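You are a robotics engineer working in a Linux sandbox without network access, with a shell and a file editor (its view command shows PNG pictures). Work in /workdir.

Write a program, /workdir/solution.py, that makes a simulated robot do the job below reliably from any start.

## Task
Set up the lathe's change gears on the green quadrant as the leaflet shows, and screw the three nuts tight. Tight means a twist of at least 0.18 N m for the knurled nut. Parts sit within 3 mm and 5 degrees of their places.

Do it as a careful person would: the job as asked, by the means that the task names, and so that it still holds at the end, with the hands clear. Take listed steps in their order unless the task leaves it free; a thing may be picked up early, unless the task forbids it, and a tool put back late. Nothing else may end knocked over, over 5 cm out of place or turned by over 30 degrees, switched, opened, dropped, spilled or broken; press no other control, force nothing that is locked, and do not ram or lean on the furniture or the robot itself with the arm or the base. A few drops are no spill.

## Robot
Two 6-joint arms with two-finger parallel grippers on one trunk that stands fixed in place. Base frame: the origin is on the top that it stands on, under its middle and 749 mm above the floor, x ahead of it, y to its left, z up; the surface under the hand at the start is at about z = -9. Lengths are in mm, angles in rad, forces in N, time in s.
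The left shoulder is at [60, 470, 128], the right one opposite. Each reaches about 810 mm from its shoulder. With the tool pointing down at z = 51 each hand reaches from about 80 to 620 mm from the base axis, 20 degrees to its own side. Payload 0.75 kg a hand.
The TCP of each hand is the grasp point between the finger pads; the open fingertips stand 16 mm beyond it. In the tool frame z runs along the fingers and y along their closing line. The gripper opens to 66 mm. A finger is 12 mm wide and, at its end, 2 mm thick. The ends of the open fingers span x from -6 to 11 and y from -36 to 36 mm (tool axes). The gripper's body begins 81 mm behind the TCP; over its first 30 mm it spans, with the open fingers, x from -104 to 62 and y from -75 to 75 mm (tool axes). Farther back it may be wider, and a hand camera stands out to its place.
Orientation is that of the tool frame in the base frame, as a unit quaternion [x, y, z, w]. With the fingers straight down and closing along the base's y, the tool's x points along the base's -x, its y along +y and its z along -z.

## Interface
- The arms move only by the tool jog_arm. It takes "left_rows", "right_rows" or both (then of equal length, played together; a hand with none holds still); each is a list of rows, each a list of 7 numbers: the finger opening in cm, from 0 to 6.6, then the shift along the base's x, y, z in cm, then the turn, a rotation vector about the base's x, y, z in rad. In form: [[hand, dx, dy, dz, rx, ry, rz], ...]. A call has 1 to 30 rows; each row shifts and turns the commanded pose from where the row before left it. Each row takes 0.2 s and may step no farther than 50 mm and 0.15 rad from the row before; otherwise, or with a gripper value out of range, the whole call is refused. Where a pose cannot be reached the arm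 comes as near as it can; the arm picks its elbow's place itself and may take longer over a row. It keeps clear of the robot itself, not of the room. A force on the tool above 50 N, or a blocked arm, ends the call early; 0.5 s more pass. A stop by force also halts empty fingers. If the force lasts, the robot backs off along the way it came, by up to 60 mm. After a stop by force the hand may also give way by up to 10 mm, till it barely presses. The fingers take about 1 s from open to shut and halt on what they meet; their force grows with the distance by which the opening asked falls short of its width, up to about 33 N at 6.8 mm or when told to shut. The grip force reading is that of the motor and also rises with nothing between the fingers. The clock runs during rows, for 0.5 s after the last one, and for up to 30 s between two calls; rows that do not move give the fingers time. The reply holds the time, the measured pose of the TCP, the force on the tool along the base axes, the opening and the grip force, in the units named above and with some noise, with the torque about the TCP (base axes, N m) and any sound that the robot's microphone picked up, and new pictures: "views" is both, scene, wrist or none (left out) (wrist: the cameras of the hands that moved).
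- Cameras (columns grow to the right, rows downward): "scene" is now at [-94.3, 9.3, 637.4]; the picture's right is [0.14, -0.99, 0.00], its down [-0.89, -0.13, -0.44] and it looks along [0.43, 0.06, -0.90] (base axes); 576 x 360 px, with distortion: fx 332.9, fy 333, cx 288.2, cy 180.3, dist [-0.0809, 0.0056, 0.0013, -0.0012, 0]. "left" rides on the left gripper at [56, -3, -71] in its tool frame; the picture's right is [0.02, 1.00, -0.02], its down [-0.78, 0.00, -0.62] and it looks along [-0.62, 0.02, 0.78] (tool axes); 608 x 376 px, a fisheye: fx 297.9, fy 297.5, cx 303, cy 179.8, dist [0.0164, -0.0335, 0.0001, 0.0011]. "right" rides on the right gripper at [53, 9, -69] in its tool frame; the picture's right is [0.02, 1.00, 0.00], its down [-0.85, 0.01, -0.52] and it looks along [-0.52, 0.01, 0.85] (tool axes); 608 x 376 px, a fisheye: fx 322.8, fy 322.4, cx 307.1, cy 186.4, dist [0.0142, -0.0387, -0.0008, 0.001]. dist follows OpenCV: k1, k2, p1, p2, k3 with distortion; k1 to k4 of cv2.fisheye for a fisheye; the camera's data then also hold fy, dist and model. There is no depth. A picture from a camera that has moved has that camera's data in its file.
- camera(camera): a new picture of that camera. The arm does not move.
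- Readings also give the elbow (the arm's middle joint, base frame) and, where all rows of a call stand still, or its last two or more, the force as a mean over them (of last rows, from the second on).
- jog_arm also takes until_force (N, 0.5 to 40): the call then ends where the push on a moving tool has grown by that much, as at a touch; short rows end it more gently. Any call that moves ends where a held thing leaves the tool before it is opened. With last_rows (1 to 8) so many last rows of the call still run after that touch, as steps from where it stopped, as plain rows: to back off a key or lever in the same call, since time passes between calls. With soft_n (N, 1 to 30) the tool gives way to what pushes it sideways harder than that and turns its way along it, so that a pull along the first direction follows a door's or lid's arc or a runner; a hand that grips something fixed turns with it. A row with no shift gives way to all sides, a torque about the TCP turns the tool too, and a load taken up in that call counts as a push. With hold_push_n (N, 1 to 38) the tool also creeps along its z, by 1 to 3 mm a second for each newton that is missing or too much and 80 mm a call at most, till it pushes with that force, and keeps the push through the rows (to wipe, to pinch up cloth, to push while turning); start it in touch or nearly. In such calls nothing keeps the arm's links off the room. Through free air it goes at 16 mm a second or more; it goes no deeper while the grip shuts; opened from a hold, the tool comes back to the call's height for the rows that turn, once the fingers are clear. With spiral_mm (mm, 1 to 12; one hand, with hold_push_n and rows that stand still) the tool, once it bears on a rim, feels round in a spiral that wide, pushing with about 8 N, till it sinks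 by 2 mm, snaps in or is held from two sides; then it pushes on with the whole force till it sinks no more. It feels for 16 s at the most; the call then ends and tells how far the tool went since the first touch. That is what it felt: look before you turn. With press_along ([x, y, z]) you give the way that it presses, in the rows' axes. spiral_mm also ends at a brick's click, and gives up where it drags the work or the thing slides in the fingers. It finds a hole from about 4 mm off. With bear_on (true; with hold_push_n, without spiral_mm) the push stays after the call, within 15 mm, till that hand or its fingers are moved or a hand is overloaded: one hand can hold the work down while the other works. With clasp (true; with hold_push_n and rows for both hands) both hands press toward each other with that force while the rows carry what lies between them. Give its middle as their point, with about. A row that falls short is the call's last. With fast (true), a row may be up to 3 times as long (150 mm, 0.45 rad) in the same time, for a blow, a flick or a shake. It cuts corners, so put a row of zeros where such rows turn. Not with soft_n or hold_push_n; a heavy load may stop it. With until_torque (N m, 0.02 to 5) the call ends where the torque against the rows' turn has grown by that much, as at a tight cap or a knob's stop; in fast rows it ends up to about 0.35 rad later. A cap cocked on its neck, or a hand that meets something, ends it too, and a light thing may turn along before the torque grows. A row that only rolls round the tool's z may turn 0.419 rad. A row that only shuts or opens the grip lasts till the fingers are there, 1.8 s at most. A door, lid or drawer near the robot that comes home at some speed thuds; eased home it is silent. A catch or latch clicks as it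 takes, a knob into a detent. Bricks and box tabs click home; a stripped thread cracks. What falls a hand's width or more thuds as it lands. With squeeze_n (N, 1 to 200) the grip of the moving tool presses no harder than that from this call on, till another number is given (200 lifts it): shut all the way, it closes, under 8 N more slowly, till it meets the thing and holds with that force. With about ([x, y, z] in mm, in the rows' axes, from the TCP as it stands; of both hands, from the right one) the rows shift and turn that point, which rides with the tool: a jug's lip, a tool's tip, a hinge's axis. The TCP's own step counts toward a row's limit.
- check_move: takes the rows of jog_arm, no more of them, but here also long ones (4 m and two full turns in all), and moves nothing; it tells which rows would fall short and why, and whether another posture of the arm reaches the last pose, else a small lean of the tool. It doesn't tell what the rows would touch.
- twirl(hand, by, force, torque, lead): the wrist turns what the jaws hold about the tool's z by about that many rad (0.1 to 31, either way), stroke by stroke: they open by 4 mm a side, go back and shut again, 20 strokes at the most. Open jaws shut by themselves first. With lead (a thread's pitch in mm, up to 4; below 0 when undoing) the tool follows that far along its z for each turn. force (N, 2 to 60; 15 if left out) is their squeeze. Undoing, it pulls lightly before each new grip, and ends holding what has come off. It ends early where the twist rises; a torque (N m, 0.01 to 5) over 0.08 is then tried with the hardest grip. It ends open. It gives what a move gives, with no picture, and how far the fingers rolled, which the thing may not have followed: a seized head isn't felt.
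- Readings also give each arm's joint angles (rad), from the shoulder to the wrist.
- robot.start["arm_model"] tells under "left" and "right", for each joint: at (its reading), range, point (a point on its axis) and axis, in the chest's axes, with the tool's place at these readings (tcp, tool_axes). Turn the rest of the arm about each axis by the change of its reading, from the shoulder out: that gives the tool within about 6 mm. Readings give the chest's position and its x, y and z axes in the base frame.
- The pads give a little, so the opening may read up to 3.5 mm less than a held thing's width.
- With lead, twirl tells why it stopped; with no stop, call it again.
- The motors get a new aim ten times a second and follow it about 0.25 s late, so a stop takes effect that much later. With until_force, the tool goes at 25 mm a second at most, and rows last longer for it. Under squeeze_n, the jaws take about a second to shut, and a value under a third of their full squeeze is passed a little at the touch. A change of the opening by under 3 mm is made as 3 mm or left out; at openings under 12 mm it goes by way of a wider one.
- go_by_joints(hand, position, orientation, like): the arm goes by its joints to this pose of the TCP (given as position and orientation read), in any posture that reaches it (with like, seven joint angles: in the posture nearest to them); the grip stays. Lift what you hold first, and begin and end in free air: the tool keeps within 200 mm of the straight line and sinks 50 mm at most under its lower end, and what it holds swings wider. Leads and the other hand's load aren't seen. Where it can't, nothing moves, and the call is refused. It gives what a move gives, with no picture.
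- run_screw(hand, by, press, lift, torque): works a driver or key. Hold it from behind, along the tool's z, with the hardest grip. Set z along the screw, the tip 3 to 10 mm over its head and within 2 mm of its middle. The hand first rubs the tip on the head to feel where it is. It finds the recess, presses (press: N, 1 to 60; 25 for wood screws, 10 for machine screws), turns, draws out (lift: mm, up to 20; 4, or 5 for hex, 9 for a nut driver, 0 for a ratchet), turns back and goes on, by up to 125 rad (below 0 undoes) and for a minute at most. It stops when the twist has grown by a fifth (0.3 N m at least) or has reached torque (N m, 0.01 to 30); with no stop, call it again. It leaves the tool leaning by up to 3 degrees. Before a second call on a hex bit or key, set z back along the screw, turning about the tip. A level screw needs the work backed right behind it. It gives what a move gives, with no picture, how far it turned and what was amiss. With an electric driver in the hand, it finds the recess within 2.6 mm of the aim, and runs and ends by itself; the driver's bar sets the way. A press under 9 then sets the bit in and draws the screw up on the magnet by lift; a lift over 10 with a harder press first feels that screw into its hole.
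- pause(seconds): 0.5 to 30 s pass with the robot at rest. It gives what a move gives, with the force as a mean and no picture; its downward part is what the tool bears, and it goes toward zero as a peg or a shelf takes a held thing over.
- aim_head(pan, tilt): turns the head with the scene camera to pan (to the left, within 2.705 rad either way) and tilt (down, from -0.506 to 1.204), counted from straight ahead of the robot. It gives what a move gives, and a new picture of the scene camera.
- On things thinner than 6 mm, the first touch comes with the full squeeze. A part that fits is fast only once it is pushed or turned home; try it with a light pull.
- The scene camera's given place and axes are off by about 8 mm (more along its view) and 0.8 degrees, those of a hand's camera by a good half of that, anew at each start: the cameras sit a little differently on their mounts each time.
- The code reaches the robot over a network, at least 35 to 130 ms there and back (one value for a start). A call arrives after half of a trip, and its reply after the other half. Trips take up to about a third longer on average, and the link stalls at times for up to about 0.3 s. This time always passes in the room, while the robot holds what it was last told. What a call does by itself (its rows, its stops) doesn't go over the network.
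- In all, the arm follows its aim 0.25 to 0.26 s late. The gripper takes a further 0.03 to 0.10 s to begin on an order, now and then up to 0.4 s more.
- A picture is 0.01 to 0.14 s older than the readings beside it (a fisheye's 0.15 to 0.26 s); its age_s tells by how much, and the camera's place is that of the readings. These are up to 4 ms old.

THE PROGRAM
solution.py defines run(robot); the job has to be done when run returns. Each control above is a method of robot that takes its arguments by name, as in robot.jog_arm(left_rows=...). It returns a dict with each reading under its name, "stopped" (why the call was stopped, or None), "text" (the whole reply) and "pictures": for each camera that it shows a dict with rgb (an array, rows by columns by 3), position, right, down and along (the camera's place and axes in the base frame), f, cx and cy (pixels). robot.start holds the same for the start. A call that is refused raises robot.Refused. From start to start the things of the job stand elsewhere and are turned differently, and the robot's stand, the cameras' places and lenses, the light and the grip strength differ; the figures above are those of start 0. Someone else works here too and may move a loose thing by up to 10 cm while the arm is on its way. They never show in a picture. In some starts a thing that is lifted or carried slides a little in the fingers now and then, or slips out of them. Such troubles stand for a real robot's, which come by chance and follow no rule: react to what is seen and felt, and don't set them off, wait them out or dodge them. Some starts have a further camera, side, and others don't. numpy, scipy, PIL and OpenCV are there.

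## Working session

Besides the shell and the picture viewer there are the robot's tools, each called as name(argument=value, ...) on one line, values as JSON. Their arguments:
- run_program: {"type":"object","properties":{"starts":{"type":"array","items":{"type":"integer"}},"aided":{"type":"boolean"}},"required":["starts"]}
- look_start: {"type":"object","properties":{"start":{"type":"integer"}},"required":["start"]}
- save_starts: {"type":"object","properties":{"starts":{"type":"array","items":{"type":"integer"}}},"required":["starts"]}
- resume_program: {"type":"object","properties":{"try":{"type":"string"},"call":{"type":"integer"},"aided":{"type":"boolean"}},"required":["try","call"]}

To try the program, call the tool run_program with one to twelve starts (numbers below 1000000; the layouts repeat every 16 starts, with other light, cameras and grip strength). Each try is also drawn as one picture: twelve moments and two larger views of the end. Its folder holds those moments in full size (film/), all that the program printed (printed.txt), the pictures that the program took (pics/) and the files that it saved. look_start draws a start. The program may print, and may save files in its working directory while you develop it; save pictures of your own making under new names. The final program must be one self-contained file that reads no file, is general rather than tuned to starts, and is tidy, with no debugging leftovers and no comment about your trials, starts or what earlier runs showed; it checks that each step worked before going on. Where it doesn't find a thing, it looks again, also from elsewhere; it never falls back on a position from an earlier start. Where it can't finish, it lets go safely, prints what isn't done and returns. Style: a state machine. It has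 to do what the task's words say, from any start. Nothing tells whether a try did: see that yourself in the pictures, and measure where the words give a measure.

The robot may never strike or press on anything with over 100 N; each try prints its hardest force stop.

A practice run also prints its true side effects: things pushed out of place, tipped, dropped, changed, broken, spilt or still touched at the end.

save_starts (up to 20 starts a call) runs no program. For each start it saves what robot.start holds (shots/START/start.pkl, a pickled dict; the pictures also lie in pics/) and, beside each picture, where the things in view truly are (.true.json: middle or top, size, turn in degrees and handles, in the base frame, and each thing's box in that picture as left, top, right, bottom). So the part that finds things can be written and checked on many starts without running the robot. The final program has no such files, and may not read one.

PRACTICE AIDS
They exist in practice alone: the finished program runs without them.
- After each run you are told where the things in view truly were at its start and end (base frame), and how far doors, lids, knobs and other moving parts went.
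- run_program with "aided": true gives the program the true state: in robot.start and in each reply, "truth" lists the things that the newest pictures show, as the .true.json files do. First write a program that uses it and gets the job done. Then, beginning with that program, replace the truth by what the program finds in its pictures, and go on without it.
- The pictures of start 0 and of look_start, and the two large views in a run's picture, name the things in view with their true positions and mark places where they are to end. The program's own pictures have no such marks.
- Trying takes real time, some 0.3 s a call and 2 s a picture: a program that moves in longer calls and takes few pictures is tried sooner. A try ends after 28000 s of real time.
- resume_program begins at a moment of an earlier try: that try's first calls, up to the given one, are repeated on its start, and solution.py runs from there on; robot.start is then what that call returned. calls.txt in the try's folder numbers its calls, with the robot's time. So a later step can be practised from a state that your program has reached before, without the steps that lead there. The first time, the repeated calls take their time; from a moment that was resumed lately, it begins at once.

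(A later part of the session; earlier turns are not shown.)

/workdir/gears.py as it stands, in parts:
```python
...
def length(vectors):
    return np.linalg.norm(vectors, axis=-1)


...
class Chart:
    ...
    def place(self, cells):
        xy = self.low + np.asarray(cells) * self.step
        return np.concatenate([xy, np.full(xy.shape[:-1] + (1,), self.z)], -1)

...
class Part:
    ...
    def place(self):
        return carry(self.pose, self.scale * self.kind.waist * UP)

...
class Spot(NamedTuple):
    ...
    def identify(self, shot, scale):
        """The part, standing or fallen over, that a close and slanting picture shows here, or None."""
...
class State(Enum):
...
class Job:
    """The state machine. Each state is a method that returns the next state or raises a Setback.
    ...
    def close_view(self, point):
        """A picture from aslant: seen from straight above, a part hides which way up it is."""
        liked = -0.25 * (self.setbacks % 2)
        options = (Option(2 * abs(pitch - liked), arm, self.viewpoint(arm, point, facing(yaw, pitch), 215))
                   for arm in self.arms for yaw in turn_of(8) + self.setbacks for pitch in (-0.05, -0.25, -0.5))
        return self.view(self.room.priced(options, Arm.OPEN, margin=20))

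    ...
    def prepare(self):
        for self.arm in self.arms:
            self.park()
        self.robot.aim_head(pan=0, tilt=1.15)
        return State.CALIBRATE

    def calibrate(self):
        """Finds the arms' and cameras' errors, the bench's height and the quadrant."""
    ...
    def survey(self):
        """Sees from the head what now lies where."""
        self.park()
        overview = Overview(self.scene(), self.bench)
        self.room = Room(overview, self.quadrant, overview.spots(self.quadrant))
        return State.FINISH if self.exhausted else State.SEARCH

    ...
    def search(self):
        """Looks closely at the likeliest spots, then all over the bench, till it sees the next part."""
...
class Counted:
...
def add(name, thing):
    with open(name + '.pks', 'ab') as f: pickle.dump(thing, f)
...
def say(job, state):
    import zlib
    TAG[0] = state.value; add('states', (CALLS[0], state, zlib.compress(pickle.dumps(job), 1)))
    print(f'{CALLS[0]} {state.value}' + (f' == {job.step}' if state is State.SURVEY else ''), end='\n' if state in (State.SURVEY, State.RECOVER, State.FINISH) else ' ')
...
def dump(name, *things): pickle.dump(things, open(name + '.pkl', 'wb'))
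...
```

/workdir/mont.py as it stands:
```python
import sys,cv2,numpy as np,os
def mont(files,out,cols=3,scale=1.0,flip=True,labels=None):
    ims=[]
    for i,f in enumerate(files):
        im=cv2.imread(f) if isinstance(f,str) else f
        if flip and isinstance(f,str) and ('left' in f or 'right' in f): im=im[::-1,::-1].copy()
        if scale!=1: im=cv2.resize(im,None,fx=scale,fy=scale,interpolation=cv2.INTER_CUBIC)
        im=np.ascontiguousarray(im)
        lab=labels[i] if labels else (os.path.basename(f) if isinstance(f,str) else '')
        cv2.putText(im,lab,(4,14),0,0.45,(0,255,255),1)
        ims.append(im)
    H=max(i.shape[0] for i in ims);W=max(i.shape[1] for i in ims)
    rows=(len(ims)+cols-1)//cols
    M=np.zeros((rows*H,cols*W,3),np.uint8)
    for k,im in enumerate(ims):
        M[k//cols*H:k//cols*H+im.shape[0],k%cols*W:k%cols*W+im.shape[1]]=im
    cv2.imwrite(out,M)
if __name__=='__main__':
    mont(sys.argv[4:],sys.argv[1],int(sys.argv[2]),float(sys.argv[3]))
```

run_program(starts=[100,101,103,104,105,107])

```text
start 100: the program ran to its end; ended at 3540 s after 2173 calls; force stops 0; side effects: none; picture: runs/040_start100/film.png
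truly, at the start (base frame, mm): steel change gear middle [51.0, -264.0, 4.0], turned 158.0 degrees; iron change gear middle [76.0, 255.0, 4.0], turned 16.0 degrees; brass change gear middle [292.0, -16.0, 4.0], turned 148.0 degrees; fibre change gear middle [321.0, -157.0, 4.0], turned -149.0 degrees; gear bush middle [237.0, 165.0, 11.0], turned -133.0 degrees; gear bush middle [180.0, 264.0, 11.0], turned -85.0 degrees; gear bush middle [315.0, 95.0, 11.0], turned -68.0 degrees; spacer collar middle [232.0, -288.0, 4.0], turned -130.0 degrees; spacer collar middle [80.0, -95.0, 4.0], turned 160.0 degrees; tie bar middle [77.0, 68.0, 3.0], turned -89.0 degrees; knurled nut middle [316.0, 24.0, 6.0], turned 24.0 degrees; knurled nut middle [176.0, -174.0, 6.0], turned -128.0 degrees; knurled nut middle [163.0, 325.0, 6.0], turned 81.0 degrees; leaflet middle [529.0, -113.0, 134.0], turned -89.0 degrees; nylon change gear middle [347.0, 274.0, 4.0], turned -138.0 degrees
truly, at the end (base frame, mm): steel change gear middle [203.0, -4.0, 37.0], turned 19.0 degrees; iron change gear middle [204.0, -45.0, 37.0], turned 57.0 degrees; brass change gear middle [204.0, -46.0, 47.0], turned 47.0 degrees; fibre change gear middle [206.0, -87.0, 47.0], turned -82.0 degrees; gear bush middle [206.0, -87.0, 40.0], turned -9.0 degrees; spacer collar middle [202.0, -5.0, 47.0], turned -71.0 degrees; tie bar middle [204.0, -45.0, 57.0], turned -88.0 degrees; knurled nut middle [204.0, -46.0, 67.0], turned 11.0 degrees; knurled nut middle [203.0, -4.0, 67.0], turned -106.0 degrees; knurled nut middle [206.0, -87.0, 67.0], turned -139.0 degrees; nylon change gear middle [347.0, 274.0, 4.0], turned -138.0 degrees; tool box middle [534.0, 502.0, 22.0], turned -152.0 degrees; small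 carton middle [581.0, -639.0, 24.0], turned -102.0 degrees
Setback in grasp: the right arm was stopped: stopped in row 9 (right hand): the held thing left the tool; the commanded pose is now the measured one
Setback in grasp: the fingers did not shut on the collar

start 101: the program ran to its end; ended at 3401 s after 2043 calls; force stops 0; side effects: none; picture: runs/040_start101/film.png
truly, at the start (base frame, mm): steel change gear middle [73.0, 93.0, 4.0], turned 178.0 degrees; iron change gear middle [407.0, 4.0, 4.0], turned -19.0 degrees; brass change gear middle [326.0, -7.0, 4.0], turned 77.0 degrees; fibre change gear middle [334.0, -200.0, 4.0], turned 176.0 degrees; gear bush middle [114.0, 216.0, 11.0], turned -130.0 degrees; gear bush middle [231.0, 200.0, 11.0], turned 27.0 degrees; gear bush middle [262.0, 350.0, 11.0], turned -23.0 degrees; spacer collar middle [301.0, 208.0, 4.0], turned -38.0 degrees; spacer collar middle [379.0, 265.0, 4.0], turned 61.0 degrees; tie bar middle [171.0, 63.0, 3.0], turned 133.0 degrees; knurled nut middle [232.0, -76.0, 6.0], turned 89.0 degrees; knurled nut middle [176.0, -171.0, 6.0], turned -166.0 degrees; knurled nut middle [100.0, -93.0, 6.0], turned -75.0 degrees; nylon change gear middle [459.0, 313.0, 5.0], turned -89.0 degrees; leaflet middle [608.0, 90.0, 133.0], turned -89.0 degrees
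truly, at the end (base frame, mm): steel change gear middle [299.0, 140.0, 36.0], turned 79.0 degrees; iron change gear middle [298.0, 101.0, 36.0], turned -112.0 degrees; brass change gear middle [298.0, 101.0, 46.0], turned -123.0 degrees; fibre change gear middle [296.0, 61.0, 46.0], turned 148.0 degrees; gear bush middle [296.0, 61.0, 39.0], turned -102.0 degrees; spacer collar middle [299.0, 140.0, 46.0], turned -40.0 degrees; spacer collar middle [296.0, 62.0, 36.0], turned -18.0 degrees; tie bar middle [298.0, 101.0, 55.0], turned 87.0 degrees; knurled nut middle [298.0, 101.0, 65.0], turned -93.0 degrees; knurled nut middle [296.0, 62.0, 65.0], turned -21.0 degrees; knurled nut middle [299.0, 140.0, 65.0], turned 108.0 degrees; nylon change gear middle [459.0, 313.0, 5.0], turned -89.0 degrees; small carton middle [645.0, -499.0, 17.0], turned -93.0 degrees
Setback in calibrate: the quadrant was not found
Setback in approach: the bush is no longer there

start 103: the program ran to its end; ended at 3316 s after 2060 calls; force stops 0; side effects: none; picture: runs/040_start103/film.png
truly, at the start (base frame, mm): steel change gear middle [103.0, -94.0, 1.0], turned -20.0 degrees; iron change gear middle [300.0, -86.0, 1.0], turned -46.0 degrees; brass change gear middle [29.0, -165.0, 1.0], turned -105.0 degrees; fibre change gear middle [375.0, 173.0, 1.0], turned -167.0 degrees; gear bush middle [119.0, 202.0, 8.0], turned -62.0 degrees; gear bush middle [242.0, 234.0, 8.0], turned -82.0 degrees; gear bush middle [175.0, -16.0, 8.0], turned 139.0 degrees; spacer collar middle [179.0, 51.0, 1.0], turned -176.0 degrees; spacer collar middle [445.0, 68.0, 1.0], turned 161.0 degrees; tie bar middle [279.0, 184.0, 0.0], turned -177.0 degrees; knurled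 nut middle [467.0, -97.0, 3.0], turned 26.0 degrees; knurled nut middle [401.0, 88.0, 3.0], turned 97.0 degrees; knurled nut middle [208.0, -390.0, 3.0], turned 174.0 degrees; nylon change gear middle [300.0, 297.0, 1.0], turned -128.0 degrees; leaflet middle [601.0, 221.0, 133.0], turned -87.0 degrees
truly, at the end (base frame, mm): steel change gear middle [292.0, 84.0, 33.0], turned -39.0 degrees; iron change gear middle [298.0, 44.0, 33.0], turned -99.0 degrees; brass change gear middle [298.0, 44.0, 43.0], turned -154.0 degrees; fibre change gear middle [305.0, 5.0, 43.0], turned 138.0 degrees; gear bush middle [305.0, 4.0, 36.0], turned -77.0 degrees; spacer collar middle [305.0, 5.0, 33.0], turned 154.0 degrees; spacer collar middle [292.0, 83.0, 43.0], turned -99.0 degrees; tie bar middle [298.0, 44.0, 52.0], turned 99.0 degrees; knurled nut middle [305.0, 4.0, 63.0], turned 176.0 degrees; knurled nut middle [292.0, 83.0, 63.0], turned 178.0 degrees; knurled nut middle [298.0, 44.0, 63.0], turned -133.0 degrees; nylon change gear middle [300.0, 297.0, 1.0], turned -128.0 degrees; leaflet middle [601.0, 221.0, 133.0], turned -87.0 degrees; tool box middle [594.0, 697.0, 19.0], turned -64.0 degrees

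start 104: the program ran to its end; ended at 2863 s after 1843 calls; force stops 0; side effects: none; picture: runs/040_start104/film.png
truly, at the start (base frame, mm): steel change gear middle [381.0, 112.0, 1.0], turned -15.0 degrees; iron change gear middle [440.0, -119.0, 1.0], turned -144.0 degrees; brass change gear middle [417.0, -204.0, 1.0], turned 33.0 degrees; fibre change gear middle [348.0, -359.0, 1.0], turned 76.0 degrees; gear bush middle [132.0, 242.0, 8.0], turned 104.0 degrees; gear bush middle [88.0, 328.0, 8.0], turned 36.0 degrees; gear bush middle [292.0, 321.0, 8.0], turned 139.0 degrees; spacer collar middle [347.0, -121.0, 1.0], turned -10.0 degrees; spacer collar middle [127.0, -118.0, 1.0], turned 1.0 degrees; tie bar middle [25.0, -130.0, 0.0], turned -20.0 degrees; knurled nut middle [136.0, 76.0, 3.0], turned 22.0 degrees; knurled nut middle [292.0, -215.0, 3.0], turned -1.0 degrees; knurled nut middle [273.0, -258.0, 3.0], turned 20.0 degrees; leaflet middle [591.0, 43.0, 119.0], turned -86.0 degrees; nylon change gear middle [414.0, 249.0, 1.0], turned -68.0 degrees
truly, at the end (base frame, mm):

start 105: the program ran to its end; ended at 3285 s after 1972 calls; force stops 0; side effects: none; picture: runs/040_start105/film.png
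truly, at the start (base frame, mm): steel change gear middle [248.0, -172.0, -2.0], turned 144.0 degrees; iron change gear middle [362.0, 221.0, -2.0], turned 176.0 degrees; brass change gear middle [178.0, 40.0, -2.0], turned -140.0 degrees; fibre change gear middle [98.0, -191.0, -2.0], turned 147.0 degrees; gear bush middle [506.0, 278.0, 6.0], turned 92.0 degrees; gear bush middle [210.0, 324.0, 6.0], turned 41.0 degrees; gear bush middle [352.0, 156.0, 6.0], turned -156.0 degrees; spacer collar middle [280.0, 312.0, -2.0], turned -35.0 degrees; spacer collar middle [361.0, 104.0, -2.0], turned 173.0 degrees; tie bar middle [413.0, -33.0, -3.0], turned 179.0 degrees; knurled nut middle [143.0, 108.0, 0.0], turned -170.0 degrees; knurled nut middle [75.0, 102.0, 0.0], turned -84.0 degrees; knurled nut middle [194.0, 214.0, 0.0], turned 170.0 degrees; nylon change gear middle [400.0, 315.0, -2.0], turned -129.0 degrees; leaflet middle [634.0, 125.0, 130.0], turned -98.0 degrees
truly, at the end (base frame, mm): steel change gear middle [291.0, 133.0, 33.0], turned 116.0 degrees; iron change gear middle [283.0, 91.0, 33.0], turned 65.0 degrees; brass change gear middle [283.0, 91.0, 43.0], turned 137.0 degrees; fibre change gear middle [275.0, 49.0, 43.0], turned 109.0 degrees; tie bar middle [283.0, 91.0, 53.0], turned -101.0 degrees; knurled nut middle [291.0, 133.0, 64.0], turned -29.0 degrees; knurled nut middle [283.0, 91.0, 64.0], turned 9.0 degrees; knurled nut middle [275.0, 49.0, 64.0], turned -73.0 degrees; nylon change gear middle [400.0, 315.0, -2.0], turned -129.0 degrees; small carton middle [542.0, -490.0, 9.0], turned -127.0 degrees

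start 107: the program ran to its end; ended at 2716 s after 1824 calls; force stops 0; side effects: none; picture: runs/040_start107/film.png
truly, at the start (base frame, mm): steel change gear middle [335.0, 92.0, -1.0], turned 159.0 degrees; iron change gear middle [381.0, 39.0, -1.0], turned 22.0 degrees; brass change gear middle [429.0, -120.0, -1.0], turned -142.0 degrees; fibre change gear middle [320.0, -154.0, -1.0], turned -68.0 degrees; gear bush middle [197.0, 50.0, 6.0], turned -3.0 degrees; gear bush middle [213.0, 143.0, 6.0], turned -12.0 degrees; gear bush middle [258.0, 93.0, 6.0], turned -151.0 degrees; spacer collar middle [193.0, -42.0, -1.0], turned 98.0 degrees; spacer collar middle [446.0, 57.0, -1.0], turned 106.0 degrees; tie bar middle [108.0, -57.0, -2.0], turned -97.0 degrees; knurled nut middle [398.0, -272.0, 1.0], turned 152.0 degrees; knurled nut middle [151.0, -190.0, 1.0], turned 71.0 degrees; knurled nut middle [266.0, -145.0, 1.0], turned 71.0 degrees; nylon change gear middle [345.0, 280.0, -1.0], turned -113.0 degrees; leaflet middle [596.0, 22.0, 136.0], turned -90.0 degrees
truly, at the end (base frame, mm): 
Setback in approach: the bush is no longer there
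```

```bash
cd /workdir; ls runs/040_start101 runs/040_start101/film; ls runs/040_start101/pics | head -70 | tr '\n' ' '; head -c 900 runs/040_start101/calls.txt; echo; cat runs/040_start101/pics/$(ls runs/040_start101/pics | grep left.json | sed -n 2p); cat data.py | head -60; cat t_k.py
```

```text
runs/040_start101:
calls.txt
film
film.png
pics
printed.txt
solution.py

runs/040_start101/film:
00_0s.png
01_95s.png
02_212s.png
03_520s.png
04_801s.png
05_1109s.png
06_1407s.png
07_1752s.png
08_2070s.png
09_2538s.png
10_2835s.png
11_3401s.png
000_left.json 000_left.png 000_right.json 000_right.png 000_scene.json 000_scene.png 000_side.json 000_side.png 008_scene.json 008_scene.png 009_scene.json 009_scene.png 013_left.json 013_left.png 017_left.json 017_left.png 021_left.json 021_left.png 025_left.json 025_left.png 028_left.json 028_left.png 032_left.json 032_left.png 035_left.json 035_left.png 039_left.json 039_left.png 043_left.json 043_left.png 046_left.json 046_left.png 055_right.json 055_right.png 059_right.json 059_right.png 063_right.json 063_right.png 067_right.json 067_right.png 070_right.json 070_right.png 074_right.json 074_right.png 077_right.json 077_right.png 081_right.json 081_right.png 084_right.json 084_right.png 088_right.json 088_right.png 095_scene.json 095_scene.png 096_scene.json 096_scene.png 099_left.json 099_left.png 103_left.json 103_left.png 1044_left.json 1044_left.png 1047_scene.json 1047_scene.png 1051_left.json 1051_left.png 1055_left.json 1055_left.png 1063_left.json 1063_left.png 1 4.2 s jog_arm
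2 5.0 s go_by_joints
3 11.6 s jog_arm
4 12.4 s jog_arm
5 13.2 s go_by_joints
6 14.5 s aim_head
7 14.6 s camera
8 15.1 s check_move
9 19.9 s jog_arm
10 20.7 s jog_arm
11 20.8 s check_move
12 26.2 s jog_arm
13 27.0 s jog_arm
14 27.2 s check_move
15 32.4 s jog_arm
16 33.2 s jog_arm
17 33.4 s check_move
18 38.6 s jog_arm
19 39.4 s jog_arm
20 39.5 s check_move
21 42.1 s jog_arm
22 42.9 s jog_arm
23 43.0 s check_move
24 46.3 s jog_arm
25 47.1 s jog_arm
26 47.2 s check_move
27 49.8 s jog_arm
28 50.6 s jog_arm
29 50.7 s check_move
30 54.1 s jog_arm
31 54.9 s jog_arm
32 55.1 s check_move
33 60.4 s jog_arm
34 61.2 s jog_arm
35 61.3 s check_move
36 65.3 s jog_arm
37 66.1 s jog_arm
38 72.8 s jog_arm
39 76.8 s jog_arm
40 77.6 s go_by_joints
41 77.7 s check_move
42 82.8 s jog_arm
43 83.6 s jog_arm
44 83.7 s check_move
45 89.1 s jog_arm
46 89.9 s jog_arm
47 90.1 s check_move
48 95.3 s j
{"position": [255.6, 308.9, 246.9], "right": [0.8863, 0.4446, 0.1297], "down": [0.3105, -0.7783, 0.5457], "along": [0.3436, -0.4434, -0.8279], "f": 321.2, "cx": 311.8, "cy": 187.2, "fy": 320.8, "dist": [-0.0208, -0.0514, 0.0014, -0.0001], "model": "fisheye", "age_s": 0.233}from gears import *
import pickle,time,os
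from mont import mont
np.set_printoptions(precision=2,suppress=True,linewidth=220)
STARTS=[0,2,4,5,6,7,8,10]
def load(s,cached=True):
    L=pickle.load(open(f'/workdir/runs/005_start{s}/log.pkl','rb'))
    arms={h:ArmModel(L[0],h) for h in('left','right')}; shots=[]
    c=f'/workdir/cal{s}.pkl'; cached=cached and os.path.exists(c)
    if cached:
        D=pickle.load(open(c,'rb'))
        for h in arms: arms[h].errors=D[h]
    for r in L:
        h=r.get('hand')
        if h and h in r['pictures']:
            a=arms[h]; a.joints=np.array(r[h+'_joint angles'])[a.MOVING]; a.width=r[h+'_gripper_width']
            sh=Shot(r['pictures'][h],a); sh.tag=r['tag']; sh.thing=r.get('thing'); sh.hand=h; shots.append(sh)
    heads=[r for r in L if r.get('tag')=='head']; scene=Shot(heads[1]['pictures']['scene']); scene.truth=heads[1]['truth']; scene.far=Shot(heads[0]['pictures']['scene'])
    if cached:
        scene.pose=D['scene']; scene.bench=D['bench']
        if 'quadrant' in D:
            v=D['quadrant']; q=scene.quadrant=Quadrant.__new__(Quadrant); q.pose,q.yaw,q.scale=flat_frame(*v[:4]),v[3],v[4]
        for sh,P in zip([x for x in shots if x.tag=='cal'],D['poses']): sh.pose=P
    return arms,scene,shots
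def show(ims,out='view/a.png',cols=2,scale=1.0,labels=None):
    mont([np.ascontiguousarray(np.clip(i,0,255).astype(np.uint8)[...,::-1]) if i.ndim==3 else np.dstack([np.clip(i,0,255).astype(np.uint8)]*3) for i in ims],out,cols,scale,False,labels)
NAMES={'gear bush':BUSH,'spacer collar':COLLAR,'knurled nut':NUT,'iron change gear':IRON,'steel change gear':STEEL,'brass change gear':BRASS,'fibre change gear':FIBRE,'tie bar':BAR}
def overlay(sh,part,size=160,k=2.5):
    u=sh.project(carry(part.pose,[0,0,part.height/2])); u=np.clip(u,0,[607,375]); im=cv2.resize(cv2.getRectSubPix(sh.rgb,(size,size),tuple(map(float,u))),None,fx=k,fy=k,interpolation=cv2.INTER_CUBIC)
    P=(sh.project(carry(part.pose,part.outline(sh.eye)[0].mean(1)))-u)*k+(size*k-1)/2
    for p in P: cv2.circle(im,tuple(np.int32(p*16)),10,(0,255,0),-1,cv2.LINE_AA,4)
    return im
def runshots(run):
    return stream(run,'shots')
def startshot(s):
    import json
    D=pickle.load(open(f'/workdir/shots/{s}/start.pkl','rb')); sh=Shot(D['pictures']['scene']); f=f'/workdir/shots/{s}/pics/000_scene.true.json'
    j=json.load(open(f)) if os.path.exists(f) else []; sh.truth=j if isinstance(j,list) else j['things']; sh.bench=-5.; return sh
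def jobat(run,call):
    import zlib,glob
    return pickle.loads(zlib.decompress([s for s in stream(run,'states') if s[0]<=call][-1][2]))
def picture(f):
    import json
    j=json.load(open(f[:-4]+'.json')); j['rgb']=cv2.imread(f)[...,::-1]; return j
from data import *
import sys
TRUTH={'035_start4':(204.3,-45.6,28.6),'035_start5':(297.7,101.2,27.6),'035_start9':(283,91,23.9),'035_start15':(309.4,-47.2,29.1)}
def perarm(j,shots):
    q=j.quadrant; out=[]
    for h in 'lr':
        own=[s for s in shots if s.arm.hand[0]==h]
        v,share=fit_outline(own,q.shape,[*q.pose[:3,3],q.yaw,q.scale],[3,3,3,.02,.02],(3,2,1.5,1.5))
        out.append(np.r_[v[:3]-q.pose[:3,3],100*(v[4]-q.scale)])
    return out
if __name__=='__main__':
  for r in sys.argv[1:]:
    scene,shots=pickle.load(open(f'runs/{r}/cal.pkl','rb')); arms=[shots[0].arm,shots[-1].arm]
    c=Calibration(arms,scene,shots,-5.); ag=c.solve(); close=[s for k,s in enumerate(shots) if 4<=k%10<=8]
    j=jobat(r,100); j.quadrant=Quadrant(close,Quadrant.spot(scene,c.bench),c.bench)
    print(r,ag.sum(),'prior %.0f %.0f %.0f'%((c.values[:c.shared]**2).sum(),(c.values[c.shared:][:6]**2).sum(),(c.values[c.shared+6:]**2).sum()),j.quadrant.pose[:3,3]-TRUTH.get(r,np.nan),*perarm(j,close))
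```

```bash
cd /workdir && cat > ends.py <<'E'
import sys,glob,cv2,numpy as np,re
from mont import mont
ims=[];lab=[]
for r in sys.argv[1:]:
  for d in sorted(glob.glob(f'runs/{r}*')):
    fs=sorted([f for f in glob.glob(d+'/pics/*.png') if re.search('left|right',f)],key=lambda f:int(f.split('/')[-1].split('_')[0]))
    ims.append(cv2.imread(fs[-1])[:300,110:500]); lab.append(d.split('/')[-1])
    f=cv2.imread(d+'/film.png')[600:,:640]; ims.append(cv2.resize(f[40:240,190:450],(390,300),interpolation=cv2.INTER_CUBIC)); lab.append('end')
mont(ims,'view/a.png',4,1.0,False,lab)
E
python3 ends.py 040
```

```text
(no output)
```

View /workdir/view/a.png

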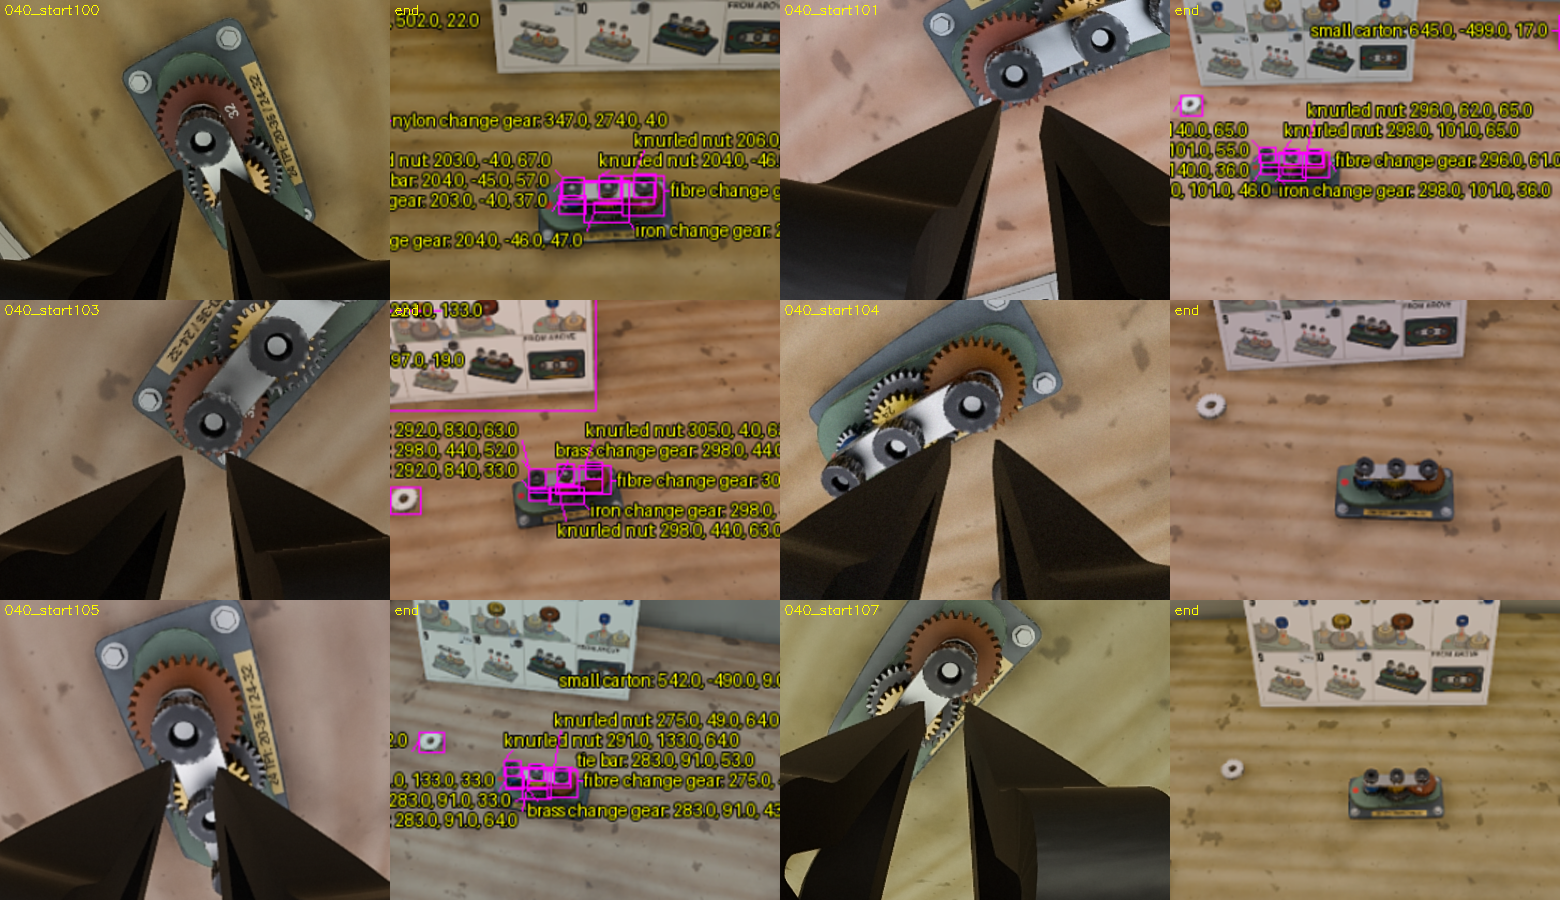

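```bash
cd /workdir; cat exp.sh; cat > x5.py <<'E'
from gears import *
def main(robot):
    job = Job(Counted(robot)); job.prepare()
    dump('truth', robot.start.get('truth'))
    try: job.calibrate()
    except Setback as e: print('Setback', e); return
    job.survey(); say(job, State.SEARCH)
    for spot in sorted(job.room.spots, key=lambda s: s.place[1]):
        if length(spot.place[:2] - (200, 0)) > 520: print('remote', spot.place); continue
        shot = job.close_view(spot.place)
        if not shot: print('noview', spot.place); continue
        part = spot.identify(shot, job.scale)
        add('spots', (spot, shot, part)); print(spot.place[:2], '%.1f' % spot.radius, part and (part.kind.name, part.tilt, part.place[:2], part.finds))
E
./exp.sh x5; cat solution.py
```

```text
#!/bin/sh
cat > /workdir/solution.py <<END
import sys, contextlib; sys.path.insert(0, '/workdir')
def run(robot):
    import gears, $1
    with open('log.txt', 'w', buffering=1) as f, contextlib.redirect_stdout(f):
        try: $1.main(robot)
        finally: pass
END
import sys, contextlib; sys.path.insert(0, '/workdir')
def run(robot):
    import gears, x5
    with open('log.txt', 'w', buffering=1) as f, contextlib.redirect_stdout(f):
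        try: x5.main(robot)
        finally: pass
```

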